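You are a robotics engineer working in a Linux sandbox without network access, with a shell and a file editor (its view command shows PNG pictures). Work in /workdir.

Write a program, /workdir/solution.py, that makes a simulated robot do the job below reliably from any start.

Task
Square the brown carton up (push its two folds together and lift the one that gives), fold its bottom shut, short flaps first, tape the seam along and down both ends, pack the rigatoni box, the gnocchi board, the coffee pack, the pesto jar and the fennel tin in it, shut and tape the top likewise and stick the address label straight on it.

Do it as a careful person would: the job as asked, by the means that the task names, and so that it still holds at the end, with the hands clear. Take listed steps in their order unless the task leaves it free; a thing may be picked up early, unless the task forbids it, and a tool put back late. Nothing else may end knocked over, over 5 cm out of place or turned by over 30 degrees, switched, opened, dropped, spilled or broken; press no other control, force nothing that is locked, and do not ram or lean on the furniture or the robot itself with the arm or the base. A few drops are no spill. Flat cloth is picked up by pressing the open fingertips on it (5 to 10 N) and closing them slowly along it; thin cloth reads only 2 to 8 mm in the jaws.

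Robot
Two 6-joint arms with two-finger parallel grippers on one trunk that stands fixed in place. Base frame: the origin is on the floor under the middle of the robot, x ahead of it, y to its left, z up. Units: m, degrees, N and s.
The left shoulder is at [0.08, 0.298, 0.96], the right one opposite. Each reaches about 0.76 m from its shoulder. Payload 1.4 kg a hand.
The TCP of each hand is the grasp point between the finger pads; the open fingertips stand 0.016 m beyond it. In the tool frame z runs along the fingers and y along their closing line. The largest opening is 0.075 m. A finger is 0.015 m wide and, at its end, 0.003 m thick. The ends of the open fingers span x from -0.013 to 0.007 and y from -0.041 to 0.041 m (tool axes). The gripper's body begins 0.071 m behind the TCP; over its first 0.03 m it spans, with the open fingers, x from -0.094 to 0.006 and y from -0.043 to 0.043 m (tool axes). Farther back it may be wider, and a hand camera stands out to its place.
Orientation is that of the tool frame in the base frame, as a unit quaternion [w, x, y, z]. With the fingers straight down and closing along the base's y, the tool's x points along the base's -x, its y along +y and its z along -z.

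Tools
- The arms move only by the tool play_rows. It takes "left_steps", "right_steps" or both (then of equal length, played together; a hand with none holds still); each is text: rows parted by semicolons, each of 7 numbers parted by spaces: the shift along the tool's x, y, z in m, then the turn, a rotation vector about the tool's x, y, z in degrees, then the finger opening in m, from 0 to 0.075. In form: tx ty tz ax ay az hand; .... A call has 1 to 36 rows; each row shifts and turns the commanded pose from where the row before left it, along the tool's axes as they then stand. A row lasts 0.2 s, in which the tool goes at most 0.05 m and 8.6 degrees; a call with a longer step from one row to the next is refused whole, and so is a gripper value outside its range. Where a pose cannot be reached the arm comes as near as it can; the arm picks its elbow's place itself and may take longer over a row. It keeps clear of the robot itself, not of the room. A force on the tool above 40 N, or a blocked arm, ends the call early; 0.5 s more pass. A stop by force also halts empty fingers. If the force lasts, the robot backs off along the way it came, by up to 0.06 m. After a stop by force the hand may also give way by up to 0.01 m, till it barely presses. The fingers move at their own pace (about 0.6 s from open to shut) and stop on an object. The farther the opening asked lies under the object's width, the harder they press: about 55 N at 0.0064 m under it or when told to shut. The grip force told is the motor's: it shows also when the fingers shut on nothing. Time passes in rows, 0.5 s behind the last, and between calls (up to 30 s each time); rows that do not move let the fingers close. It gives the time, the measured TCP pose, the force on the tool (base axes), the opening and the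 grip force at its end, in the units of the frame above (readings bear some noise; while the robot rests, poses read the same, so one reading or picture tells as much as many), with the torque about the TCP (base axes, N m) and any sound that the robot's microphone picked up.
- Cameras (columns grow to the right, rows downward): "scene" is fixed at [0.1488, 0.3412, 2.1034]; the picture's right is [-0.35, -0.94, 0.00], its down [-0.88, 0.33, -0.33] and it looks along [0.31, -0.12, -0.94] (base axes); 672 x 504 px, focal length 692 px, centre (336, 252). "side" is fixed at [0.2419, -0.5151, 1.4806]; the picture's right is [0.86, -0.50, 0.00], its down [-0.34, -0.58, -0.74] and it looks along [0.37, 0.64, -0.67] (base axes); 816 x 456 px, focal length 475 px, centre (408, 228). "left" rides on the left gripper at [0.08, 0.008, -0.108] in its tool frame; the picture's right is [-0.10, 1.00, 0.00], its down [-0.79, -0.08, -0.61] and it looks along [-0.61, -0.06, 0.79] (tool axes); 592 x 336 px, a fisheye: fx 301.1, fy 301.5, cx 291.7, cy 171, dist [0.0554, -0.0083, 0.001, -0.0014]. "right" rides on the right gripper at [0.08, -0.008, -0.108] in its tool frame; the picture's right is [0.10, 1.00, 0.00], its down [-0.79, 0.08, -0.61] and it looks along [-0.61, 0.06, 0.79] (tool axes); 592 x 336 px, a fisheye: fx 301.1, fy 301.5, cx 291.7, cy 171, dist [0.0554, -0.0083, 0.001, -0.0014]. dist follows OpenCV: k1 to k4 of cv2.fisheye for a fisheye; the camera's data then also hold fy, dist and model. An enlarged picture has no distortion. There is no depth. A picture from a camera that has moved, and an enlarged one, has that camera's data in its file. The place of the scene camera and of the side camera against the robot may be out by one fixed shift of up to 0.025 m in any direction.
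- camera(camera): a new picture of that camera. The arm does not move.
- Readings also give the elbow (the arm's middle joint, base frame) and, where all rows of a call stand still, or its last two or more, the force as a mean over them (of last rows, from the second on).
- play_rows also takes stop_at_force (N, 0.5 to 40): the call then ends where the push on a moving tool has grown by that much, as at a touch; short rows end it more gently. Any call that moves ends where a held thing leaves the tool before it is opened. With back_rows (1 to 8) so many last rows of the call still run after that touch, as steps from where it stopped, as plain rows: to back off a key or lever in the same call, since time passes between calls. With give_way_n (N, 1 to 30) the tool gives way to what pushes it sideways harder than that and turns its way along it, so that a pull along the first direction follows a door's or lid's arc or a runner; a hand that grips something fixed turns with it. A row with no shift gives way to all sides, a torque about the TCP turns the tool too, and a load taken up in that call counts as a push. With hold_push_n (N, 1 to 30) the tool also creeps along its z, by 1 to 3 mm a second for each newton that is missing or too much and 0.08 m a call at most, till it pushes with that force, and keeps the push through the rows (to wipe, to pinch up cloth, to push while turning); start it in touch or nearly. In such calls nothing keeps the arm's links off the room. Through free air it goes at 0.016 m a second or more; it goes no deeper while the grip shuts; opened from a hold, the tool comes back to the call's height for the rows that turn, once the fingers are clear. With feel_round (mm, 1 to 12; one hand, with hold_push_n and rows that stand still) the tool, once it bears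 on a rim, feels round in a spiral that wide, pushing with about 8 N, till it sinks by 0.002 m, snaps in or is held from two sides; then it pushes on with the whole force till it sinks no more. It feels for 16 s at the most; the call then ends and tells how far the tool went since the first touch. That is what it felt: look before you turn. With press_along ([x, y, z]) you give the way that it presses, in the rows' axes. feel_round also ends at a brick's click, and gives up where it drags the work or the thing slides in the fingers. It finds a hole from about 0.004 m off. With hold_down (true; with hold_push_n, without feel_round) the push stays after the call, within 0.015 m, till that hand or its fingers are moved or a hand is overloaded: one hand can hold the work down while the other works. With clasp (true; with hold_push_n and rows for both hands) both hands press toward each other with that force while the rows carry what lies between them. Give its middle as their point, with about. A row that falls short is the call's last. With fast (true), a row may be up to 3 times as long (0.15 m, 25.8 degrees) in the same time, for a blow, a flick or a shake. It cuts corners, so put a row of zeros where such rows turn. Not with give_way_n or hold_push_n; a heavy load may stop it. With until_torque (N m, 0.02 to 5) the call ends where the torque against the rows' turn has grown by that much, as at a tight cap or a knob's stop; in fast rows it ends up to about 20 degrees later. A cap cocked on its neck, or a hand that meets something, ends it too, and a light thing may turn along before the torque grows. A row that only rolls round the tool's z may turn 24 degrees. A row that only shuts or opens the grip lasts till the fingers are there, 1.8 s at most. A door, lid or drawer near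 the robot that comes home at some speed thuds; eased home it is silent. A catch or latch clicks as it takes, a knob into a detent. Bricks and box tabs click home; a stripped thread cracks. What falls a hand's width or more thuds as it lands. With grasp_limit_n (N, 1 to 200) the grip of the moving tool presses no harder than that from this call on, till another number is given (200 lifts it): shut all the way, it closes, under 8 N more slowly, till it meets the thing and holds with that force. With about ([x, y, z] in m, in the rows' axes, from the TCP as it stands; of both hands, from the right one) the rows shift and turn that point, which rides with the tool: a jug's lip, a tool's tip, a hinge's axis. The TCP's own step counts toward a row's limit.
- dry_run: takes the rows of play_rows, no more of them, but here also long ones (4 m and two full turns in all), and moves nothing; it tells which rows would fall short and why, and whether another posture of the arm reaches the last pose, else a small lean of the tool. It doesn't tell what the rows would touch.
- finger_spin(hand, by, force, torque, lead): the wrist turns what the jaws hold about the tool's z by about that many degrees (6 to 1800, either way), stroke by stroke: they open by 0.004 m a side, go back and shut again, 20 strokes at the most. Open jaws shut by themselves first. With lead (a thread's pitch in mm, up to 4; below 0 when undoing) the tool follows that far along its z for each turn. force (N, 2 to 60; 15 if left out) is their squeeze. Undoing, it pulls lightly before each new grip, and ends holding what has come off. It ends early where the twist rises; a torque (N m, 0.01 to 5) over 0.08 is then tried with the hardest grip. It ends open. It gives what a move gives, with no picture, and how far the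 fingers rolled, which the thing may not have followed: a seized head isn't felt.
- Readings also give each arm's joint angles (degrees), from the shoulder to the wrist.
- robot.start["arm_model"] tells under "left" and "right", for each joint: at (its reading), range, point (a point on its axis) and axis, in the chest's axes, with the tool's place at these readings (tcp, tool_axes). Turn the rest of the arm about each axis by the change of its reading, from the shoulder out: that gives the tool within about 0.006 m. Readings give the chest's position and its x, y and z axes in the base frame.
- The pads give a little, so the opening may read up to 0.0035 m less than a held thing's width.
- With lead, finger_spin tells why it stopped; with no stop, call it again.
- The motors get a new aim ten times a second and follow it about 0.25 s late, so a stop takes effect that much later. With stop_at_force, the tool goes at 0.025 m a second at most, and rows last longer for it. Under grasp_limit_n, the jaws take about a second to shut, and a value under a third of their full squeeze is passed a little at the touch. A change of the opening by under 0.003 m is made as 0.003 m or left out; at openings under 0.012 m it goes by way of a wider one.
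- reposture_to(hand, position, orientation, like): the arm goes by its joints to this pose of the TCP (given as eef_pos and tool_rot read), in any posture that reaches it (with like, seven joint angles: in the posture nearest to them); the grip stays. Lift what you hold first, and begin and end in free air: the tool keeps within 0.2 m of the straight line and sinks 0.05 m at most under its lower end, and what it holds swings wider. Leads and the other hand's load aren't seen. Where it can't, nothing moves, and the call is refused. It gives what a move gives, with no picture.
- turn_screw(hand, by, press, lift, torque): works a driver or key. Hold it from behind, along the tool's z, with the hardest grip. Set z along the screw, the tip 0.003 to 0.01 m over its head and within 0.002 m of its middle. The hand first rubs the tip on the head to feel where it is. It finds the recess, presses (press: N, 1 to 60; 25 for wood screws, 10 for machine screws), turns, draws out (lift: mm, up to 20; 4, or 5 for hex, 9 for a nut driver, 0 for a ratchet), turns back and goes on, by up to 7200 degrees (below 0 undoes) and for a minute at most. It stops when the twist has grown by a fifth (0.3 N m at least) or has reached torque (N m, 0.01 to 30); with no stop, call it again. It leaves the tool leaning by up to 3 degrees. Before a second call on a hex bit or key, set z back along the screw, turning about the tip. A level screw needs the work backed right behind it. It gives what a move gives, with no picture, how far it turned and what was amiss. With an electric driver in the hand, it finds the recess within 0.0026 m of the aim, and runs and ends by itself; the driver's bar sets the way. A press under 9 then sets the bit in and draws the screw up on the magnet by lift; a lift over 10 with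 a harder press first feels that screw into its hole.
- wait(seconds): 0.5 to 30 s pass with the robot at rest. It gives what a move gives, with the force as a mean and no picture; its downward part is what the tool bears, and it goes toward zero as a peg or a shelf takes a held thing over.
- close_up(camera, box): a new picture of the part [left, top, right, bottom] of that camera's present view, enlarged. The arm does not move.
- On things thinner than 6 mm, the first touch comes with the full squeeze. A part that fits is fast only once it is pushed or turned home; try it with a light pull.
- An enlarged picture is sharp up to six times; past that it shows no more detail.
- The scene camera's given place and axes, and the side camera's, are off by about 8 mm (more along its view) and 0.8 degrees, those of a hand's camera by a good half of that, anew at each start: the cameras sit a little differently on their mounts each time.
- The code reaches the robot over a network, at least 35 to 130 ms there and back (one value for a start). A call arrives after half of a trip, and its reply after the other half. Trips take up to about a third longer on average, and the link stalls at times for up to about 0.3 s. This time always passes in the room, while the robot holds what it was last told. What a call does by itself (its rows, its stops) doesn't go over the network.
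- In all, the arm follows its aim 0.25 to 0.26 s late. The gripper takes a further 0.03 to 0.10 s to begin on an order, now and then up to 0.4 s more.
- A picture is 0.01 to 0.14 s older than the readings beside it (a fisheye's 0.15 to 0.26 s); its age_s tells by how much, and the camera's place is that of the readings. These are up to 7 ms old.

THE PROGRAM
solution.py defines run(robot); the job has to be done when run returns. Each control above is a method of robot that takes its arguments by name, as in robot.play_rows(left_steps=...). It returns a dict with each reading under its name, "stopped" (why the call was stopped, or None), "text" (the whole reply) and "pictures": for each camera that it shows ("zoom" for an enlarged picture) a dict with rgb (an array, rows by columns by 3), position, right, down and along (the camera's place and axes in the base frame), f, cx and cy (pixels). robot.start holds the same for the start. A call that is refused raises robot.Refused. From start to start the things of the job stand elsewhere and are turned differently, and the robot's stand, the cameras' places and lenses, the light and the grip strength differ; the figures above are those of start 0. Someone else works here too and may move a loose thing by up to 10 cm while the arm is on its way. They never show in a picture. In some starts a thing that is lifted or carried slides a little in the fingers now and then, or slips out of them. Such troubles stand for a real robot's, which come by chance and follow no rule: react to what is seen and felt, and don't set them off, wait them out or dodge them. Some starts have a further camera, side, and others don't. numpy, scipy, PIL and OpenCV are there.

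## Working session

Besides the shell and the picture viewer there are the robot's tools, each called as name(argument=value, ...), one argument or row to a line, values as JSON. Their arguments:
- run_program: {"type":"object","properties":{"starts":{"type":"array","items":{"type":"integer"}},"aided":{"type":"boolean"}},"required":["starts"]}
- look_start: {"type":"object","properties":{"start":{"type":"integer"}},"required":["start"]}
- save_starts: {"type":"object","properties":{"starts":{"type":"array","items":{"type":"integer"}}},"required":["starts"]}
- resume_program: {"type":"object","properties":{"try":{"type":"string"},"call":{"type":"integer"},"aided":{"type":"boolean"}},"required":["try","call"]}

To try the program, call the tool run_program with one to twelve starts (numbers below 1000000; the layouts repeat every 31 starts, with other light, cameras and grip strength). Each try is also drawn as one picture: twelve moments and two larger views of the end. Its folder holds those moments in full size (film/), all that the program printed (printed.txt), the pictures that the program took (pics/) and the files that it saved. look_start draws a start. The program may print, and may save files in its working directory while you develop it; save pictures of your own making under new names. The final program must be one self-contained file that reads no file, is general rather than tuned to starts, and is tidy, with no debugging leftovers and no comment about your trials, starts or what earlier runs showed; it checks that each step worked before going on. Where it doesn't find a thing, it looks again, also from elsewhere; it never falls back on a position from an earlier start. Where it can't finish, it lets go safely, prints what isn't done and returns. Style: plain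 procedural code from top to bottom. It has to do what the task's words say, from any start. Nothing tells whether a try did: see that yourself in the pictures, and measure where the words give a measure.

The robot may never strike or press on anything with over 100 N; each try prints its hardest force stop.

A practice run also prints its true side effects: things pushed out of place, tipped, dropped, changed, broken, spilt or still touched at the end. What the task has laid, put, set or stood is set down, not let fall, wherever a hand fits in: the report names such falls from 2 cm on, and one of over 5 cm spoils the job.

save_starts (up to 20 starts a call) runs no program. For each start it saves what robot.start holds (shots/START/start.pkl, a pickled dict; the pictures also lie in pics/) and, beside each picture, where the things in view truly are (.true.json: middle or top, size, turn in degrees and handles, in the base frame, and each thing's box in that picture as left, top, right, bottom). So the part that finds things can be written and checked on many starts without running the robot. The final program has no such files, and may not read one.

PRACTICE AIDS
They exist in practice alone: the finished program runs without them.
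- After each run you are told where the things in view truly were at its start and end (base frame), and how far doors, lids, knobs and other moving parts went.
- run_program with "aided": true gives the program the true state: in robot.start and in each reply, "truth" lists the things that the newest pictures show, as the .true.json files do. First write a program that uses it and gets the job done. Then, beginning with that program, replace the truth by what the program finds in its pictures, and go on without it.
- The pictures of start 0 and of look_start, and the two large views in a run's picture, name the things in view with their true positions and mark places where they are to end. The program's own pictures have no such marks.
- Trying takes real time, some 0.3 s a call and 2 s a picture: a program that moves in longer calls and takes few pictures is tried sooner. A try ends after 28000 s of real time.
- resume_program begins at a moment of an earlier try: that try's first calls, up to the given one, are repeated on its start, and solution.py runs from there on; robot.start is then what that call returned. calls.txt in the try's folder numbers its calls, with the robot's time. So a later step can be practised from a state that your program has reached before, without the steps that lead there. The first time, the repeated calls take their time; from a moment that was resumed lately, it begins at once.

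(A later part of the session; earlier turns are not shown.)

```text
truly, at the end (base frame, m): brown carton middle [0.491, -0.041, 0.797], turned -39.0 degrees; rigatoni box middle [0.483, -0.087, 0.768], turned -41.0 degrees; brown carton inside top [0.437, -0.109, 0.748], turned -39.0 degrees; gnocchi board middle [0.441, -0.144, 0.755], turned 141.0 degrees; coffee pack middle [0.43, -0.137, 0.782], turned -38.0 degrees; pesto jar middle [0.409, -0.028, 0.774], turned -37.0 degrees; fennel tin middle [0.365, -0.084, 0.767], turned 18.0 degrees; address label middle [0.589, -0.346, 0.815], turned -74.0 degrees; brown carton back wall middle [0.382, -0.177, 0.797], turned to 90.2 degrees (shut 90.0, open 0.0); brown carton back top flap middle [0.41, -0.143, 0.853], turned to 90.2 degrees (shut 90.0, open 0.0); brown carton left top flap middle [0.376, -0.06, 0.849], turned to 90.0 degrees (shut 90.0, open 0.0); red tape gun middle [0.237, -0.012, 0.789], turned 76.0 degrees; brown carton left wall middle [0.342, -0.033, 0.797], turned to 89.8 degrees (shut 90.0, open 0.0); brown carton back bottom flap middle [0.41, -0.143, 0.742], turned to 90.0 degrees (shut 90.0, open 0.0); brown carton right top flap middle [0.498, -0.158, 0.849], turned to 90.0 degrees (shut 90.0, open 0.0); brown carton front top flap middle [0.464, -0.075, 0.853], turned to 90.2 degrees (shut 90.0, open 0.0)
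truly, parts that move: brown carton right bottom flap turns from 90 (shut) to 0 (open) degrees: -0 at the start, -0 to 115.9 on the way, 89.7 at the end; brown carton back bottom flap turns from 90 (shut) to 0 (open) degrees: 0 at the start, 0 to 90.3 on the way, 90 at the end; brown carton back wall turns from 90 (shut) to 0 (open) degrees: 178 at the start, 45 to 178 on the way, 90.2 at the end; brown carton left bottom flap turns from 90 (shut) to 0 (open) degrees: 0 at the start, 0 to 114.8 on the way, 89.7 at the end; brown carton left wall turns from 90 (shut) to 0 (open) degrees: 2 at the start, 2 to 135 on the way, 89.8 at the end; brown carton front bottom flap turns from 90 (shut) to 0 (open) degrees: 0 at the start, 0 to 90.3 on the way, 90 at the end; brown carton back top flap turns from 90 (shut) to 0 (open) degrees: 0 at the start, -13.5 to 90.3 on the way, 90.2 at the end; brown carton left top flap turns from 90 (shut) to 0 (open) degrees: 0 at the start, 0 to 117.3 on the way, 90 at the end
Stopped: out of reach
Not done: the tape gun does not lie as it lay.
Not done (the tape gun was not found): taping the top, sticking the label on.

start 113: the program ran to its end; ended at 1141 s after 589 calls; force stops 0; side effects: rigatoni box was let fall 2 cm into its place; picture: runs/075_start113/film.png
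truly, at the start (base frame, m): brown carton middle [0.397, -0.064, 0.742], turned -87.0 degrees; rigatoni box middle [0.472, 0.361, 0.761], turned -157.0 degrees; brown carton inside top [0.347, -0.067, 0.828], turned -87.0 degrees; gnocchi board middle [0.634, 0.378, 0.748], turned 40.0 degrees; coffee pack middle [0.542, 0.191, 0.76], turned -38.0 degrees; pesto jar middle [0.416, 0.158, 0.766], turned 30.0 degrees; fennel tin middle [0.338, 0.26, 0.76], turned -136.0 degrees; address label middle [0.724, -0.282, 0.815], turned -59.0 degrees; brown carton left bottom flap middle [0.3, -0.034, 0.749], turned to 0.0 degrees (shut 90.0, open 0.0); brown carton front bottom flap middle [0.298, -0.069, 0.742], turned to 0.0 degrees (shut 90.0, open 0.0); brown carton left wall middle [0.395, -0.029, 0.749], turned to 2.0 degrees (shut 90.0, open 0.0); brown carton back bottom flap middle [0.307, -0.239, 0.752], turned to 0.0 degrees (shut 90.0, open 0.0); brown carton left top flap middle [0.49, -0.024, 0.749], turned to 0.0 degrees (shut 90.0, open 0.0); brown carton back wall middle [0.406, -0.234, 0.752], turned to 178.0 degrees (shut 90.0, open 0.0); brown carton right bottom flap middle [0.313, -0.274, 0.745], turned to -0.0 degrees (shut 90.0, open 0.0); brown carton front top flap middle [0.495, -0.059, 0.742], turned to 0.0 degrees (shut 90.0, open 0.0)
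truly, at the end (base frame, m): brown carton middle [0.538, -0.059, 0.797], turned -104.0 degrees; rigatoni box middle [0.495, -0.093, 0.768], turned 74.0 degrees; brown carton inside top [0.454, -0.038, 0.748], turned -104.0 degrees; gnocchi board middle [0.423, -0.057, 0.795], turned -104.0 degrees; coffee pack middle [0.422, -0.059, 0.766], turned -105.0 degrees; pesto jar middle [0.448, 0.03, 0.774], turned 41.0 degrees; fennel tin middle [0.511, 0.012, 0.767], turned -126.0 degrees; address label middle [0.498, -0.042, 0.855], turned -15.0 degrees; brown carton right top flap middle [0.434, -0.114, 0.849], turned to 89.9 degrees (shut 90.0, open 0.0); brown carton right wall middle [0.424, -0.156, 0.797], turned to 89.4 degrees (shut 90.0, open 0.0); brown carton back top flap middle [0.412, -0.028, 0.853], turned to 90.2 degrees (shut 90.0, open 0.0); brown carton back wall middle [0.37, -0.017, 0.797], turned to 90.6 degrees (shut 90.0, open 0.0); brown carton right bottom flap middle [0.434, -0.114, 0.745], turned to 89.7 degrees (shut 90.0, open 0.0); brown carton left top flap middle [0.474, 0.038, 0.849], turned to 89.9 degrees (shut 90.0, open 0.0); brown carton front top flap middle [0.497, -0.048, 0.853], turned to 90.2 degrees (shut 90.0, open 0.0); brown carton left wall middle [0.484, 0.08, 0.797], turned to 89.4 degrees (shut 90.0, open 0.0)
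truly, parts that move: brown carton left bottom flap turns from 90 (shut) to 0 (open) degrees: 0 at the start, 0 to 116.2 on the way, 89.7 at the end; brown carton front bottom flap turns from 90 (shut) to 0 (open) degrees: 0 at the start, 0 to 90.3 on the way, 90 at the end; brown carton left wall turns from 90 (shut) to 0 (open) degrees: 2 at the start, 2 to 135 on the way, 89.4 at the end; brown carton back bottom flap turns from 90 (shut) to 0 (open) degrees: 0 at the start, 0 to 90.3 on the way, 90 at the end; brown carton left top flap turns from 90 (shut) to 0 (open) degrees: 0 at the start, 0 to 114.5 on the way, 89.9 at the end; brown carton back wall turns from 90 (shut) to 0 (open) degrees: 178 at the start, 45 to 178 on the way, 90.6 at the end; brown carton right bottom flap turns from 90 (shut) to 0 (open) degrees: -0 at the start, -0 to 119.5 on the way, 89.7 at the end; brown carton front top flap turns from 90 (shut) to 0 (open) degrees: 0 at the start, -7.1 to 90.3 on the way, 90.2 at the end

start 114: the program ran to its end; ended at 1100 s after 593 calls; force stops 1, the hardest at 41 N; side effects: none; picture: runs/075_start114/film.png
truly, at the start (base frame, m): brown carton middle [0.436, -0.048, 0.742], turned -87.0 degrees; rigatoni box middle [0.373, 0.263, 0.761], turned -119.0 degrees; brown carton inside top [0.387, -0.05, 0.828], turned -87.0 degrees; gnocchi board middle [0.563, 0.336, 0.748], turned 122.0 degrees; coffee pack middle [0.486, 0.207, 0.76], turned 66.0 degrees; pesto jar middle [0.362, 0.143, 0.766], turned 112.0 degrees; fennel tin middle [0.593, 0.21, 0.76], turned -52.0 degrees; address label middle [0.71, -0.301, 0.815], turned -91.0 degrees; brown carton left bottom flap middle [0.339, -0.018, 0.749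], turned to 0.0 degrees (shut 90.0, open 0.0); brown carton front bottom flap middle [0.337, -0.053, 0.742], turned to 0.0 degrees (shut 90.0, open 0.0); brown carton back bottom flap middle [0.347, -0.223, 0.752], turned to 0.0 degrees (shut 90.0, open 0.0); brown carton left wall middle [0.434, -0.013, 0.749], turned to 2.0 degrees (shut 90.0, open 0.0); brown carton right bottom flap middle [0.353, -0.258, 0.745], turned to -0.0 degrees (shut 90.0, open 0.0); brown carton back wall middle [0.446, -0.217, 0.752], turned to 178.0 degrees (shut 90.0, open 0.0); brown carton right wall middle [0.448, -0.253, 0.745], turned to 2.0 degrees (shut 90.0, open 0.0); brown carton left top flap middle [0.529, -0.007, 0.749], turned to 0.0 degrees (shut 90.0, open 0.0)
truly, at the end (base frame, m): brown carton middle [0.549, -0.041, 0.797], turned -100.0 degrees; brown carton inside top [0.464, -0.026, 0.748], turned -100.0 degrees; gnocchi board middle [0.437, -0.047, 0.755], turned -100.0 degrees; coffee pack middle [0.439, -0.044, 0.783], turned -100.0 degrees; fennel tin middle [0.454, 0.04, 0.767], turned -11.0 degrees; address label middle [0.505, -0.036, 0.855], turned -10.0 degrees; brown carton right top flap middle [0.45, -0.104, 0.849], turned to 89.9 degrees (shut 90.0, open 0.0); brown carton right wall middle [0.443, -0.146, 0.797], turned to 89.6 degrees (shut 90.0, open 0.0); brown carton back top flap middle [0.421, -0.019, 0.853], turned to 90.2 degrees (shut 90.0, open 0.0); brown carton back wall middle [0.378, -0.012, 0.797], turned to 90.4 degrees (shut 90.0, open 0.0); red tape gun middle [0.44, -0.461, 0.769], turned 15.0 degrees; brown carton left top flap middle [0.478, 0.051, 0.849], turned to 89.9 degrees (shut 90.0, open 0.0); brown carton right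 bottom flap middle [0.45, -0.104, 0.745], turned to 89.7 degrees (shut 90.0, open 0.0); brown carton left wall middle [0.485, 0.094, 0.797], turned to 89.6 degrees (shut 90.0, open 0.0); brown carton front top flap middle [0.507, -0.033, 0.853], turned to 90.2 degrees (shut 90.0, open 0.0); brown carton back bottom flap middle [0.421, -0.019, 0.742], turned to 90.0 degrees (shut 90.0, open 0.0)
truly, parts that move: brown carton left bottom flap turns from 90 (shut) to 0 (open) degrees: 0 at the start, 0 to 117.6 on the way, 89.7 at the end; brown carton front bottom flap turns from 90 (shut) to 0 (open) degrees: 0 at the start, 0 to 90.3 on the way, 90 at the end; brown carton back bottom flap turns from 90 (shut) to 0 (open) degrees: 0 at the start, 0 to 90.3 on the way, 90 at the end; brown carton left wall turns from 90 (shut) to 0 (open) degrees: 2 at the start, 2 to 135 on the way, 89.6 at the end; brown carton right bottom flap turns from 90 (shut) to 0 (open) degrees: -0 at the start, -0 to 117.9 on the way, 89.7 at the end; brown carton back wall turns from 90 (shut) to 0 (open) degrees: 178 at the start, 45 to 178 on the way, 90.4 at the end; brown carton right wall turns from 90 (shut) to 0 (open) degrees: 2 at the start, 2 to 135 on the way, 89.6 at the end; brown carton left top flap turns from 90 (shut) to 0 (open) degrees: 0 at the start, 0 to 113.8 on the way, 89.9 at the end
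Stopped: stopped in row 8 (left hand): the force on the tool passed its limit at 41 N (the readings are from after the stop); the commanded pose is now the measured one

start 115: the program ran to its end; ended at 1316 s after 714 calls; force stops 0; side effects: none; picture: runs/075_start115/film.png
truly, at the start (base frame, m): brown carton middle [0.409, 0.064, 0.742], turned -70.0 degrees; rigatoni box middle [0.621, 0.21, 0.761], turned 69.0 degrees; brown carton inside top [0.362, 0.047, 0.828], turned -70.0 degrees; gnocchi board middle [0.446, 0.341, 0.748], turned -155.0 degrees; coffee pack middle [0.593, 0.39, 0.76], turned 7.0 degrees; pesto jar middle [0.301, 0.316, 0.766], turned 14.0 degrees; fennel tin middle [0.53, 0.247, 0.76], turned -178.0 degrees; address label middle [0.726, -0.185, 0.815], turned -124.0 degrees; brown carton front bottom flap middle [0.316, 0.03, 0.742], turned to 0.0 degrees (shut 90.0, open 0.0); brown carton back bottom flap middle [0.375, -0.129, 0.752], turned to 0.0 degrees (shut 90.0, open 0.0); brown carton left bottom flap middle [0.307, 0.064, 0.749], turned to 0.0 degrees (shut 90.0, open 0.0); brown carton right bottom flap middle [0.391, -0.161, 0.745], turned to -0.0 degrees (shut 90.0, open 0.0); brown carton left wall middle [0.396, 0.097, 0.749], turned to 2.0 degrees (shut 90.0, open 0.0); brown carton back wall middle [0.468, -0.095, 0.752], turned to 178.0 degrees (shut 90.0, open 0.0); brown carton right wall middle [0.48, -0.128, 0.745], turned to 2.0 degrees (shut 90.0, open 0.0); brown carton left top flap middle [0.485, 0.13, 0.749], turned to 0.0 degrees (shut 90.0, open 0.0)
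truly, at the end (base frame, m): brown carton middle [0.595, 0.052, 0.797], turned -111.0 degrees; rigatoni box middle [0.486, 0.068, 0.784], turned -107.0 degrees; brown carton inside top [0.514, 0.083, 0.748], turned -111.0 degrees; gnocchi board middle [0.483, 0.064, 0.755], turned 70.0 degrees; coffee pack middle [0.552, 0.045, 0.766], turned -110.0 degrees; fennel tin middle [0.514, 0.155, 0.767], turned -129.0 degrees; address label middle [0.726, -0.185, 0.815], turned -124.0 degrees; brown carton back wall middle [0.432, 0.113, 0.798], turned to 90.3 degrees (shut 90.0, open 0.0); brown carton back top flap middle [0.473, 0.098, 0.853], turned to 90.1 degrees (shut 90.0, open 0.0); red tape gun middle [0.431, -0.41, 0.769], turned 11.0 degrees; brown carton left top flap middle [0.542, 0.156, 0.849], turned to 89.8 degrees (shut 90.0, open 0.0); brown carton right wall middle [0.47, -0.031, 0.797], turned to 89.7 degrees (shut 90.0, open 0.0); brown carton back bottom flap middle [0.472, 0.098, 0.742], turned to 90.0 degrees (shut 90.0, open 0.0); brown carton right top flap middle [0.485, 0.009, 0.849], turned to 89.8 degrees (shut 90.0, open 0.0); brown carton left wall middle [0.557, 0.196, 0.797], turned to 89.7 degrees (shut 90.0, open 0.0)
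truly, parts that move: brown carton front bottom flap turns from 90 (shut) to 0 (open) degrees: 0 at the start, 0 to 90.3 on the way, 90 at the end; brown carton back bottom flap turns from 90 (shut) to 0 (open) degrees: 0 at the start, 0 to 90.3 on the way, 90 at the end; brown carton left bottom flap turns from 90 (shut) to 0 (open) degrees: 0 at the start, 0 to 116.8 on the way, 89.7 at the end; brown carton right bottom flap turns from 90 (shut) to 0 (open) degrees: -0 at the start, -0 to 117.1 on the way, 89.7 at the end; brown carton left wall turns from 90 (shut) to 0 (open) degrees: 2 at the start, 2 to 135 on the way, 89.7 at the end; brown carton back wall turns from 90 (shut) to 0 (open) degrees: 178 at the start, 45 to 178 on the way, 90.3 at the end; brown carton right wall turns from 90 (shut) to 0 (open) degrees: 2 at the start, 2 to 135 on the way, 89.7 at the end; brown carton left top flap turns from 90 (shut) to 0 (open) degrees: 0 at the start, 0 to 117.9 on the way, 89.8 at the end
Stopped: the fingers did not get round the rigatoni box
Stopped: the label is still on its feeder
Stopped: the label is still on its feeder
Stopped: the label is still on its feeder
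Stopped: the label is still on its feeder
Stopped: the label is still on its feeder
Not done (the label is not seen straight on the carton): sticking the label on.

start 116: the program ran to its end; ended at 1133 s after 608 calls; force stops 0; side effects: none; picture: runs/075_start116/film.png
truly, at the start (base frame, m): brown carton middle [0.393, -0.043, 0.742], turned -73.0 degrees; rigatoni box middle [0.575, 0.179, 0.761], turned -2.0 degrees; brown carton inside top [0.346, -0.057, 0.828], turned -73.0 degrees; gnocchi board middle [0.608, 0.323, 0.748], turned -105.0 degrees; coffee pack middle [0.618, -0.011, 0.76], turned 81.0 degrees; pesto jar middle [0.336, 0.407, 0.766], turned -47.0 degrees; fennel tin middle [0.37, 0.191, 0.76], turned 125.0 degrees; address label middle [0.669, -0.318, 0.815], turned -73.0 degrees; brown carton front bottom flap middle [0.299, -0.072, 0.742], turned to 0.0 degrees (shut 90.0, open 0.0); brown carton left bottom flap middle [0.292, -0.037, 0.749], turned to 0.0 degrees (shut 90.0, open 0.0); brown carton back bottom flap middle [0.349, -0.234, 0.752], turned to 0.0 degrees (shut 90.0, open 0.0); brown carton left wall middle [0.383, -0.009, 0.749], turned to 2.0 degrees (shut 90.0, open 0.0); brown carton back wall middle [0.443, -0.205, 0.752], turned to 178.0 degrees (shut 90.0, open 0.0); brown carton right bottom flap middle [0.363, -0.267, 0.745], turned to -0.0 degrees (shut 90.0, open 0.0); brown carton right wall middle [0.454, -0.239, 0.745], turned to 2.0 degrees (shut 90.0, open 0.0); brown carton left top flap middle [0.474, 0.019, 0.749], turned to 0.0 degrees (shut 90.0, open 0.0)
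truly, at the end (base frame, m): brown carton middle [0.548, -0.057, 0.797], turned -102.0 degrees; rigatoni box middle [0.512, -0.078, 0.768], turned -102.0 degrees; brown carton inside top [0.463, -0.039, 0.748], turned -102.0 degrees; gnocchi board middle [0.442, -0.058, 0.755], turned 79.0 degrees; coffee pack middle [0.441, -0.058, 0.784], turned 79.0 degrees; pesto jar middle [0.458, 0.03, 0.774], turned -94.0 degrees; fennel tin middle [0.525, 0.018, 0.767], turned 145.0 degrees; address label middle [0.502, -0.049, 0.855], turned -11.0 degrees; brown carton right top flap middle [0.447, -0.116, 0.849], turned to 89.9 degrees (shut 90.0, open 0.0); brown carton right wall middle [0.438, -0.158, 0.797], turned to 89.7 degrees (shut 90.0, open 0.0); brown carton back top flap middle [0.42, -0.03, 0.853], turned to 90.2 degrees (shut 90.0, open 0.0); brown carton back wall middle [0.378, -0.021, 0.797], turned to 90.3 degrees (shut 90.0, open 0.0); brown carton right bottom flap middle [0.447, -0.116, 0.745], turned to 89.7 degrees (shut 90.0, open 0.0); red tape gun middle [0.461, -0.457, 0.769], turned 8.0 degrees; brown carton left top flap middle [0.48, 0.038, 0.849], turned to 89.9 degrees (shut 90.0, open 0.0); brown carton front top flap middle [0.506, -0.048, 0.853], turned to 90.2 degrees (shut 90.0, open 0.0)
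truly, parts that move: brown carton front bottom flap turns from 90 (shut) to 0 (open) degrees: 0 at the start, 0 to 90.3 on the way, 90 at the end; brown carton left bottom flap turns from 90 (shut) to 0 (open) degrees: 0 at the start, 0 to 114.6 on the way, 89.7 at the end; brown carton back bottom flap turns from 90 (shut) to 0 (open) degrees: 0 at the start, 0 to 90.3 on the way, 90 at the end; brown carton left wall turns from 90 (shut) to 0 (open) degrees: 2 at the start, 2 to 135 on the way, 89.7 at the end; brown carton back wall turns from 90 (shut) to 0 (open) degrees: 178 at the start, 45 to 178 on the way, 90.3 at the end; brown carton right bottom flap turns from 90 (shut) to 0 (open) degrees: -0 at the start, -0 to 118.4 on the way, 89.7 at the end; brown carton right wall turns from 90 (shut) to 0 (open) degrees: 2 at the start, 2 to 135 on the way, 89.7 at the end; brown carton left top flap turns from 90 (shut) to 0 (open) degrees: 0 at the start, 0 to 115.7 on the way, 89.9 at the end

start 124: the program ran to its end; ended at 1185 s after 625 calls; force stops 0; side effects: none; picture: runs/075_start124/film.png
truly, at the start (base frame, m): brown carton middle [0.51, 0.055, 0.742], turned -90.0 degrees; rigatoni box middle [0.392, 0.335, 0.761], turned -127.0 degrees; brown carton inside top [0.46, 0.055, 0.828], turned -90.0 degrees; gnocchi board middle [0.677, 0.38, 0.748], turned -179.0 degrees; coffee pack middle [0.508, 0.471, 0.76], turned 57.0 degrees; pesto jar middle [0.547, 0.235, 0.766], turned -143.0 degrees; fennel tin middle [0.698, 0.462, 0.76], turned 166.0 degrees; address label middle [0.735, -0.2, 0.815], turned -90.0 degrees; brown carton back bottom flap middle [0.411, -0.115, 0.752], turned to 0.0 degrees (shut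 90.0, open 0.0); brown carton front bottom flap middle [0.411, 0.055, 0.742], turned to 0.0 degrees (shut 90.0, open 0.0); brown carton left bottom flap middle [0.415, 0.09, 0.749], turned to 0.0 degrees (shut 90.0, open 0.0); brown carton back wall middle [0.51, -0.115, 0.752], turned to 178.0 degrees (shut 90.0, open 0.0); brown carton left wall middle [0.51, 0.09, 0.749], turned to 2.0 degrees (shut 90.0, open 0.0); brown carton left top flap middle [0.605, 0.09, 0.749], turned to 0.0 degrees (shut 90.0, open 0.0); brown carton back top flap middle [0.609, -0.115, 0.752], turned to 0.0 degrees (shut 90.0, open 0.0); brown carton front top flap middle [0.609, 0.055, 0.742], turned to 0.0 degrees (shut 90.0, open 0.0)
truly, at the end (base frame, m): brown carton middle [0.504, -0.025, 0.797], turned -105.0 degrees; brown carton inside top [0.42, -0.003, 0.748], turned -105.0 degrees; gnocchi board middle [0.391, -0.018, 0.794], turned 74.0 degrees; coffee pack middle [0.389, -0.022, 0.766], turned -106.0 degrees; pesto jar middle [0.486, 0.05, 0.774], turned -116.0 degrees; fennel tin middle [0.416, 0.065, 0.767], turned -180.0 degrees; address label middle [0.466, -0.011, 0.855], turned -17.0 degrees; brown carton right wall middle [0.389, -0.122, 0.797], turned to 89.7 degrees (shut 90.0, open 0.0); brown carton right top flap middle [0.4, -0.08, 0.849], turned to 89.9 degrees (shut 90.0, open 0.0); brown carton back wall middle [0.336, 0.018, 0.797], turned to 90.3 degrees (shut 90.0, open 0.0); brown carton left top flap middle [0.44, 0.072, 0.849], turned to 89.9 degrees (shut 90.0, open 0.0); brown carton back top flap middle [0.377, 0.007, 0.853], turned to 90.2 degrees (shut 90.0, open 0.0); brown carton left wall middle [0.45, 0.114, 0.797], turned to 89.7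 degrees (shut 90.0, open 0.0); brown carton front top flap middle [0.462, -0.014, 0.853], turned to 90.2 degrees (shut 90.0, open 0.0); brown carton left bottom flap middle [0.44, 0.072, 0.745], turned to 89.7 degrees (shut 90.0, open 0.0); brown carton back bottom flap middle [0.377, 0.007, 0.742], turned to 90.0 degrees (shut 90.0, open 0.0)
truly, parts that move: brown carton back bottom flap turns from 90 (shut) to 0 (open) degrees: 0 at the start, 0 to 90.3 on the way, 90 at the end; brown carton front bottom flap turns from 90 (shut) to 0 (open) degrees: 0 at the start, 0 to 90.3 on the way, 90 at the end; brown carton left bottom flap turns from 90 (shut) to 0 (open) degrees: 0 at the start, 0 to 118.3 on the way, 89.7 at the end; brown carton back wall turns from 90 (shut) to 0 (open) degrees: 178 at the start, 45 to 178 on the way, 90.3 at the end; brown carton left wall turns from 90 (shut) to 0 (open) degrees: 2 at the start, 2 to 135 on the way, 89.7 at the end; brown carton left top flap turns from 90 (shut) to 0 (open) degrees: 0 at the start, 0 to 116.2 on the way, 89.9 at the end; brown carton back top flap turns from 90 (shut) to 0 (open) degrees: 0 at the start, -13.5 to 90.3 on the way, 90.2 at the end; brown carton front top flap turns from 90 (shut) to 0 (open) degrees: 0 at the start, -10.1 to 90.3 on the way, 90.2 at the end

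start 125: the program ran to its end; ended at 1177 s after 646 calls; force stops 0; side effects: none; picture: runs/075_start125/film.png
truly, at the start (base frame, m): rigatoni box middle [0.505, 0.079, 0.761], turned 39.0 degrees; brown carton inside top [0.46, -0.125, 0.828], turned -88.0 degrees; gnocchi board middle [0.48, 0.347, 0.748], turned -112.0 degrees; coffee pack middle [0.428, 0.199, 0.76], turned -94.0 degrees; pesto jar middle [0.628, 0.146, 0.766], turned -86.0 degrees; fennel tin middle [0.58, 0.322, 0.76], turned -40.0 degrees; address label middle [0.716, -0.317, 0.815], turned -107.0 degrees; brown carton left bottom flap middle [0.413, -0.092, 0.749], turned to 0.0 degrees (shut 90.0, open 0.0); brown carton front bottom flap middle [0.411, -0.127, 0.742], turned to 0.0 degrees (shut 90.0, open 0.0); brown carton back bottom flap middle [0.417, -0.297, 0.752], turned to 0.0 degrees (shut 90.0, open 0.0); brown carton left wall middle [0.508, -0.088, 0.749], turned to 2.0 degrees (shut 90.0, open 0.0); brown carton back wall middle [0.516, -0.293, 0.752], turned to 178.0 degrees (shut 90.0, open 0.0); brown carton left top flap middle [0.603, -0.085, 0.749], turned to 0.0 degrees (shut 90.0, open 0.0)
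truly, at the end (base frame, m): brown carton middle [0.524, -0.057, 0.797], turned -104.0 degrees; rigatoni box middle [0.411, -0.061, 0.784], turned -101.0 degrees; brown carton inside top [0.439, -0.037, 0.748], turned -104.0 degrees; gnocchi board middle [0.415, -0.057, 0.755], turned 78.0 degrees; coffee pack middle [0.485, -0.066, 0.766], turned -104.0 degrees; pesto jar middle [0.433, 0.031, 0.774], turned -37.0 degrees; fennel tin middle [0.5, 0.028, 0.767], turned -7.0 degrees; address label middle [0.48, -0.047, 0.855], turned -14.0 degrees; brown carton right top flap middle [0.421, -0.114, 0.849], turned to 89.9 degrees (shut 90.0, open 0.0); brown carton right wall middle [0.41, -0.156, 0.797], turned to 89.8 degrees (shut 90.0, open 0.0); brown carton back top flap middle [0.397, -0.027, 0.853], turned to 90.2 degrees (shut 90.0, open 0.0); brown carton back wall middle [0.355, -0.017, 0.797], turned to 90.2 degrees (shut 90.0, open 0.0); brown carton left top flap middle [0.458, 0.039, 0.849], turned to 89.9 degrees (shut 90.0, open 0.0); brown carton left wall middle [0.467, 0.081, 0.797], turned to 89.8 degrees (shut 90.0, open 0.0); brown carton front top flap middle [0.482, -0.047, 0.853], turned to 90.2 degrees (shut 90.0, open 0.0); brown carton back bottom flap middle [0.397, -0.027, 0.742], turned to 90.0 degrees (shut 90.0, open 0.0)
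truly, parts that move: brown carton left bottom flap turns from 90 (shut) to 0 (open) degrees: 0 at the start, 0 to 115.7 on the way, 89.7 at the end; brown carton front bottom flap turns from 90 (shut) to 0 (open) degrees: 0 at the start, 0 to 90.3 on the way, 90 at the end; brown carton back bottom flap turns from 90 (shut) to 0 (open) degrees: 0 at the start, 0 to 90.3 on the way, 90 at the end; brown carton left wall turns from 90 (shut) to 0 (open) degrees: 2 at the start, 2 to 135 on the way, 89.8 at the end; brown carton back wall turns from 90 (shut) to 0 (open) degrees: 178 at the start, 45 to 178 on the way, 90.2 at the end; brown carton left top flap turns from 90 (shut) to 0 (open) degrees: 0 at the start, -0.3 to 112.2 on the way, 89.9 at the end; brown carton front top flap turns from 90 (shut) to 0 (open) degrees: 0 at the start, -0.1 to 90.3 on the way, 90.2 at the end; brown carton back top flap turns from 90 (shut) to 0 (open) degrees: 0 at the start, -2.1 to 90.3 on the way, 90.2 at the end
```

```bash
cd /workdir; grep -n "" runs/075_start112/log.txt | sed -n '/<turn1/,$p' | cut -c1-200 | head -50; echo; sed -n '/<s8/,$p' runs/075_start115/log.txt | cut -c1-160 | head -50; sed -n '/^def label_place/,$p' pack.py | head -5; sed -n 223,345p pack.py
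```

```text
69:<turn1 478 898s>
70:gun 1.47 1.16 12
71:gun 1.63 1.33 5
72:handle 1.44 [ -2. -10.] -1.0 1.0
73:sight 0.90 [  1. -10.]
74:edge 18
75:up [-6. 25. 25.]
76:on [-3. 37. 23.]
77:sunk 1
78:509:half
79:end [-3. -1. -5.]
80:over [ -1.  14. -14.]
81:far wall [ -8.  -6. -15.]
82:524:down
83:!! 525 heard: snap
84:cut 52 -6
85:!! 526 right hand out of reach, approached as far as the arm can: row 6 (row 6: the arm would meet the other arm; sho
86:527:STOP 
87:PRINT 527 Stopped: out of reach
88:!! 531 the left upper arm leant on something, up to 7 N
89:!! 532 right hand out of reach, approached as far as the arm can: row 5 (row 5: the arm would meet the other arm; sho
90:533:STOP 
91:gun 0.37 0.45 188
92:gun 0.33 0.55 41
93:gun 0.32 0.55 41
94:gun 0.17 0.10 33
95:gun 0.38 0.28 53
96:gun 0.24 0.55 49
97:gun 0.30 0.31 81
98:PRINT 551 Not done: the tape gun does not lie as it lay.
99:L555 47,-1/50 s0.90 off [10. -7.]
100:L566 43,-11/52 s0.90
101:<turn1 566 1055s>
102:gun 0.34 0.47 185
103:gun 0.30 0.45 63
104:gun 0.28 0.45 63
105:gun 0.17 0.11 33
106:gun 0.34 0.35 44
107:gun 0.24 0.57 49
108:gun 0.38 0.26 76
109:PRINT 579 Not done (the tape gun was not found): taping the top, sticking the label on.
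110:tape_top tape_seam tried fetch_gun
111:EASED right 159 tried [ 0.55 -0.24  1.  ] [ -9.  65.  14. 107.  26. -80.] 23deg 0mm
112:END 585 1086.8

<s8 556 1041s>
label add 1.78
L562 50,8/-16 s0.97
<label 562 1045s>
still 1.78 0
!! 566 the right wrist leant on something, up to 6 N
!! 567 the right wrist leant on something, up to 6 N
label w 0.0
568:pinch
left 1.78
571:taken
PRINT 571 Stopped: the label is still on its feeder
label add 1.78
L583 50,8/-21 s0.97
L594 50,8/-19 s0.98
<label 594 1108s>
still 1.78 0
!! 598 the right wrist leant on something, up to 8 N
!! 599 the right wrist leant on something, up to 5 N
label w 0.0
600:pinch
!! 601 the right wrist leant on something, up to 4 N
left 1.78
603:taken
PRINT 603 Stopped: the label is still on its feeder
label add 1.78
L615 50,8/-24 s0.97
L626 50,8/-19 s0.97
<label 626 1165s>
!! 628 the right wrist leant on something, up to 7 N
still 1.78 1
!! 630 the right wrist leant on something, up to 10 N
label w 0.0
632:pinch
left 1.78
635:taken
PRINT 635 Stopped: the label is still on its feeder
label add 1.78
L647 50,8/-23 s0.97
L658 50,8/-19 s0.97
<label 658 1222s>
still 1.78 1
!! 662 the right wrist leant on something, up to 7 N
label w 0.0
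664:pinch
left 1.78
667:taken
PRINT 667 Stopped: the label is still on its feeder
label add 1.78
L679 51,8/-22 s0.97
def label_place(box):
    return Find(on(box, 0.041, 0, CARD), heading(box.F) + 90, 0)


def on_label(box, along, up=0.0, newtons=0.0, across=0.0, grip=0.0):

def at_label(at, dip, back=0.0, up=0.0, grip=0.03):
    """The right hand, lying flat, with the near end of the label between its fingertips."""
    return tip(at.p - (0.045 + back) * rz(at.yaw) @ X + up * Z, tool(at.yaw, 90 - dip, 90), grip)


def label_place(box):
    return Find(on(box, 0.041, 0, CARD), heading(box.F) + 90, 0)


def on_label(box, along, up=0.0, newtons=0.0, across=0.0, grip=0.0):
    return tip(on(box, 0.041 + across, along, CARD + 0.004 + up), box.F @ tool(0, 42), grip, -newtons * Z)


def fetching_label(back=0.0):
    dip = next((dip for dip in range(5, 40, 5) if to_spare("right", at_label(S.label, dip, 0.03)) > 2), 40)
    return [at_label(S.label, dip + 20, 0.07, 0.1), at_label(S.label, dip + 5, 0.04), at_label(S.label, dip, back),
            at_label(S.label, dip + 5, 0.03, 0.012, None), at_label(S.label, dip + 15, 0.08, 0.1, None)]


def labelling(box):
    return [{"right": at_label(label_place(box), 18, 0, 0.009, 0)}, {"right": at_label(label_place(box), 22, 0.04, 0.02, 0)},
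            {"left": on_label(box, 0.04)}, {"left": on_label(box, -0.05)}, *holding(box)]


def in_the_way(box):
    """How many millimetres of room the shut carton takes from the hand that fetches the label."""
    shut = [block(box.c, heading(box.F), 2 * HALF_WIDE, 2 * HALF_LONG, box.c[2])]
    return 1000 * max(0, 0.025 - min(leeway("right", way, shut) for way in fetching_label()))


def labelling_spot():
    return free_spot(standing((0.46, -0.04), -15, SHUT, SHUT), labelling, (0, -10, 10), in_the_way if S.label else lambda box: 0)


def look_for_label():
    """Finds the label on its feeder with the scene camera or, failing that, with the right hand's."""
    go_to_rest()
    rough = find_label(snap("scene"), (0.65, -0.3), (0.22, 0.22), LABEL_LEVEL)
    found = find_label(snap("scene", rough.p, 0.15), rough.p, 0.02, LABEL_LEVEL)
    near = S.label.p if S.label else vec(S.edge + 0.45, -0.27, LABEL_LEVEL)
    for shift in (0, 0.1, -0.1):
        log('label', versus('address label', found))
        if found.score > 1.3:
            break
        found = find_label(look_at("right", near + shift * Y, 0.27, (-30, 0, 30), S.around), near + shift * Y, 0.12, LABEL_LEVEL)
    need(found.score > 1.3, "the label was not found")
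    return found


def take_label(back):
    """Pinches the label's free end, so much nearer to its edge than usual, and peels it off the feeder."""
    high, before, there, off, away = fetching_label(back)
    travel({"right": high})
    play({"right": [before]}, step=0.02, rest=1)
    seen = find_label(snap("scene", S.label.p, 0.15), S.label.p, 0.03, LABEL_LEVEL)
    log('still %.2f %.0f' % (seen.score, 1000 * np.linalg.norm(seen.p - S.label.p)))
    if seen.score < 0.9 or np.linalg.norm(seen.p - S.label.p) > 0.008:
        doubt(S.label.p, "label")
    play({"right": [there]}, step=0.008, rest=1)
    play({"right": [there._replace(grip=0)]}, rest=3, grasp_limit_n=200)
    log('label w', width("right"))
    peek('pinch', c=S.label.p, half=0.2)
    if width("right") > 0.002:
        play({"right": [there, before]}, step=0.012)
        raise Stopped("the jaws have caught the label's feeder")
    play({"right": [off, away]}, step=0.01, rest=1)
    left = find_label(snap("scene", S.label.p, 0.15), S.label.p, 0.01, LABEL_LEVEL)
    log('left %.2f' % left.score)
    peek('taken', c=S.label.p, half=0.25)
    if left.score > 1.2:
        raise Stopped("the label is still on its feeder")


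def dab(box, along, across=0.0, grip=0.0):
    """Waypoints that lift the left fingers off the label and press them on it at another place."""
    here = S.cmd["left"]
    return [here._replace(push=ZERO), raised(here, 0.012)] + [on_label(box, along, up, push, across, grip) for up, push in ((0.012, 0), (0, 0), (0, 10))]


def stick_label(box):
    """Lays the label's far end on the flap, lowers the rest, and presses it on with the left hand."""
    at = label_place(box)
    play({"right": swing_path("right", at_label(at, 18, -0.02, 0.11, None)), "left": swing_path("left", on_label(box, 0.12, 0.1))}, step=0.02, swing=5, rest=2)
    peek('label0', c=at.p, half=0.2)
    play({"right": [at_label(at, 18, 0.102 * (cos(slope) - 1), 0.102 * sin(slope), None) for slope in (42, 32, 22, 12, 5)]}, step=0.008, rest=1)
    peek('label1', c=at.p, half=0.2)
    play({"left": [on_label(box, 0.035, 0.03)]})
    for along in (0.035, 0.005):
        play({"left": dab(box, along)}, step=0.008, rest=1)
    peek('label2', c=at.p, half=0.2)
    play({"right": [at_label(at, 18, 0, 0.011, 0.008), at_label(at, 20, 0.03, 0.012, 0.008)]}, step=0.006, rest=1)
    peek('label3', c=at.p, half=0.2)
    play({"right": [at_label(at, 35, 0.1, 0.08, 0.008)]})
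    for place in ((-0.025, 0, 0), (-0.048, 0, 0), (0, 0.024, 0.075), (0, -0.024, 0.075)):
        play({"left": dab(box, *place)}, step=0.012, rest=1)
    play({"left": [on_label(box, 0, up, 0, -0.024, 0.075) for up in (0, 0.12)]}, step=0.02)


def put_label_on(box):
    for back in (0, 0, 0.005, -0.005, 0.008):
        S.label = look_for_label()
        box = bring_carton(locate(box).box, labelling_spot())
        mark('label')
        if tried(take_label, back):
            tried(stick_label, box)
            break
    at = label_place(locate(box).box)
    inspect(box, 'end')
    go_to_rest()
    found = find_label(snap("scene", at.p, 0.15), at.p, 0.05, at.p[2])
    log('stuck %.2f' % found.score, ((found.p - at.p) @ box.F * 1000).round(0), '%.1f' % wrap(found.yaw - at.yaw))
    need(found.score > 1.2 and abs(wrap(2 * (found.yaw - at.yaw))) < 20, "the label is not seen straight on the carton")


def run(robot):
    begin(robot)
    steps = [("squaring the carton up", square_up), ("standing it bottom up", stand_on_flaps), ("folding the bottom", fold_flaps),
             ("taping the bottom", tape_bottom), ("turning it over", turn_upright), ("packing", pack_goods),
             ("folding the top", fold_flaps), ("taping the top", tape_top), ("sticking the label on", put_label_on)]
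    try:
        box = study_carton()
        survey(box)
```

```bash
cd /workdir; cat parts.txt; wc -l kin.py mot.py see.py plan.py job.py pack.py; ls runs | tail -20; cat l2.sh t2.sh
```

```text
kin.py mot.py see.py plan.py job.py pack.py
   100 kin.py
   216 mot.py
   449 see.py
   173 plan.py
  1038 job.py
   357 pack.py
  2333 total
074_start105
074_start93
074_start94
074_start95
074_start96
074_start97
074_start98
074_start99
075_start106
075_start107
075_start108
075_start110
075_start111
075_start112
075_start113
075_start114
075_start115
075_start116
075_start124
075_start125
#!/bin/bash
# l2.sh run_start from to [width]
sed -n "/$2/,/$3/p" /workdir/runs/${1/_/_start}/log.txt | grep -av '^[0-9]*:[a-z][a-z0-9]*$\|^PRINT.*stopped in\|^EASED' | sed 's/  */ /g; s/\. / /g; s/\.\]/]/g; s/\[ /[/g; s/ [0-9]*s>/>/; s/; the commanded.*//; s/(the readings.*//; s/stopped in //; s/ hand)/)/; s/the force on the tool passed its limit at/F/; s/Stopped: //; s/is not where it was seen/moved/; s/\(\.[0-9][0-9]\)[0-9]*/\1/g' | cut -c1-110 | paste -sd'|' | cut -c1-${4:-1500}
#!/bin/bash
# t2.sh run_start from to : compact trace
awk -v a=$2 -v b=$3 '/^[0-9]+ /{n=$1; if(n>=a&&n<=b) printf "\n%d",n; next} n>=a&&n<=b{printf " %s",$0}' /workdir/runs/${1/_/_start}/trace.txt | sed 's/  */ /g; s/\. / /g; s/\.\]/]/g; s/\[ /[/g; s/ \]/]/g; s/ w [^q]*q \[[^]]*\]//g; s/ rot \[[^]]*\]//g; s/ cmd//g; s/ err/ e/g; s/\b0\././g; s/-0\b/0/g; s/!! None//' | grep -v '^[0-9]*$' | cut -c1-${4:-200}
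```

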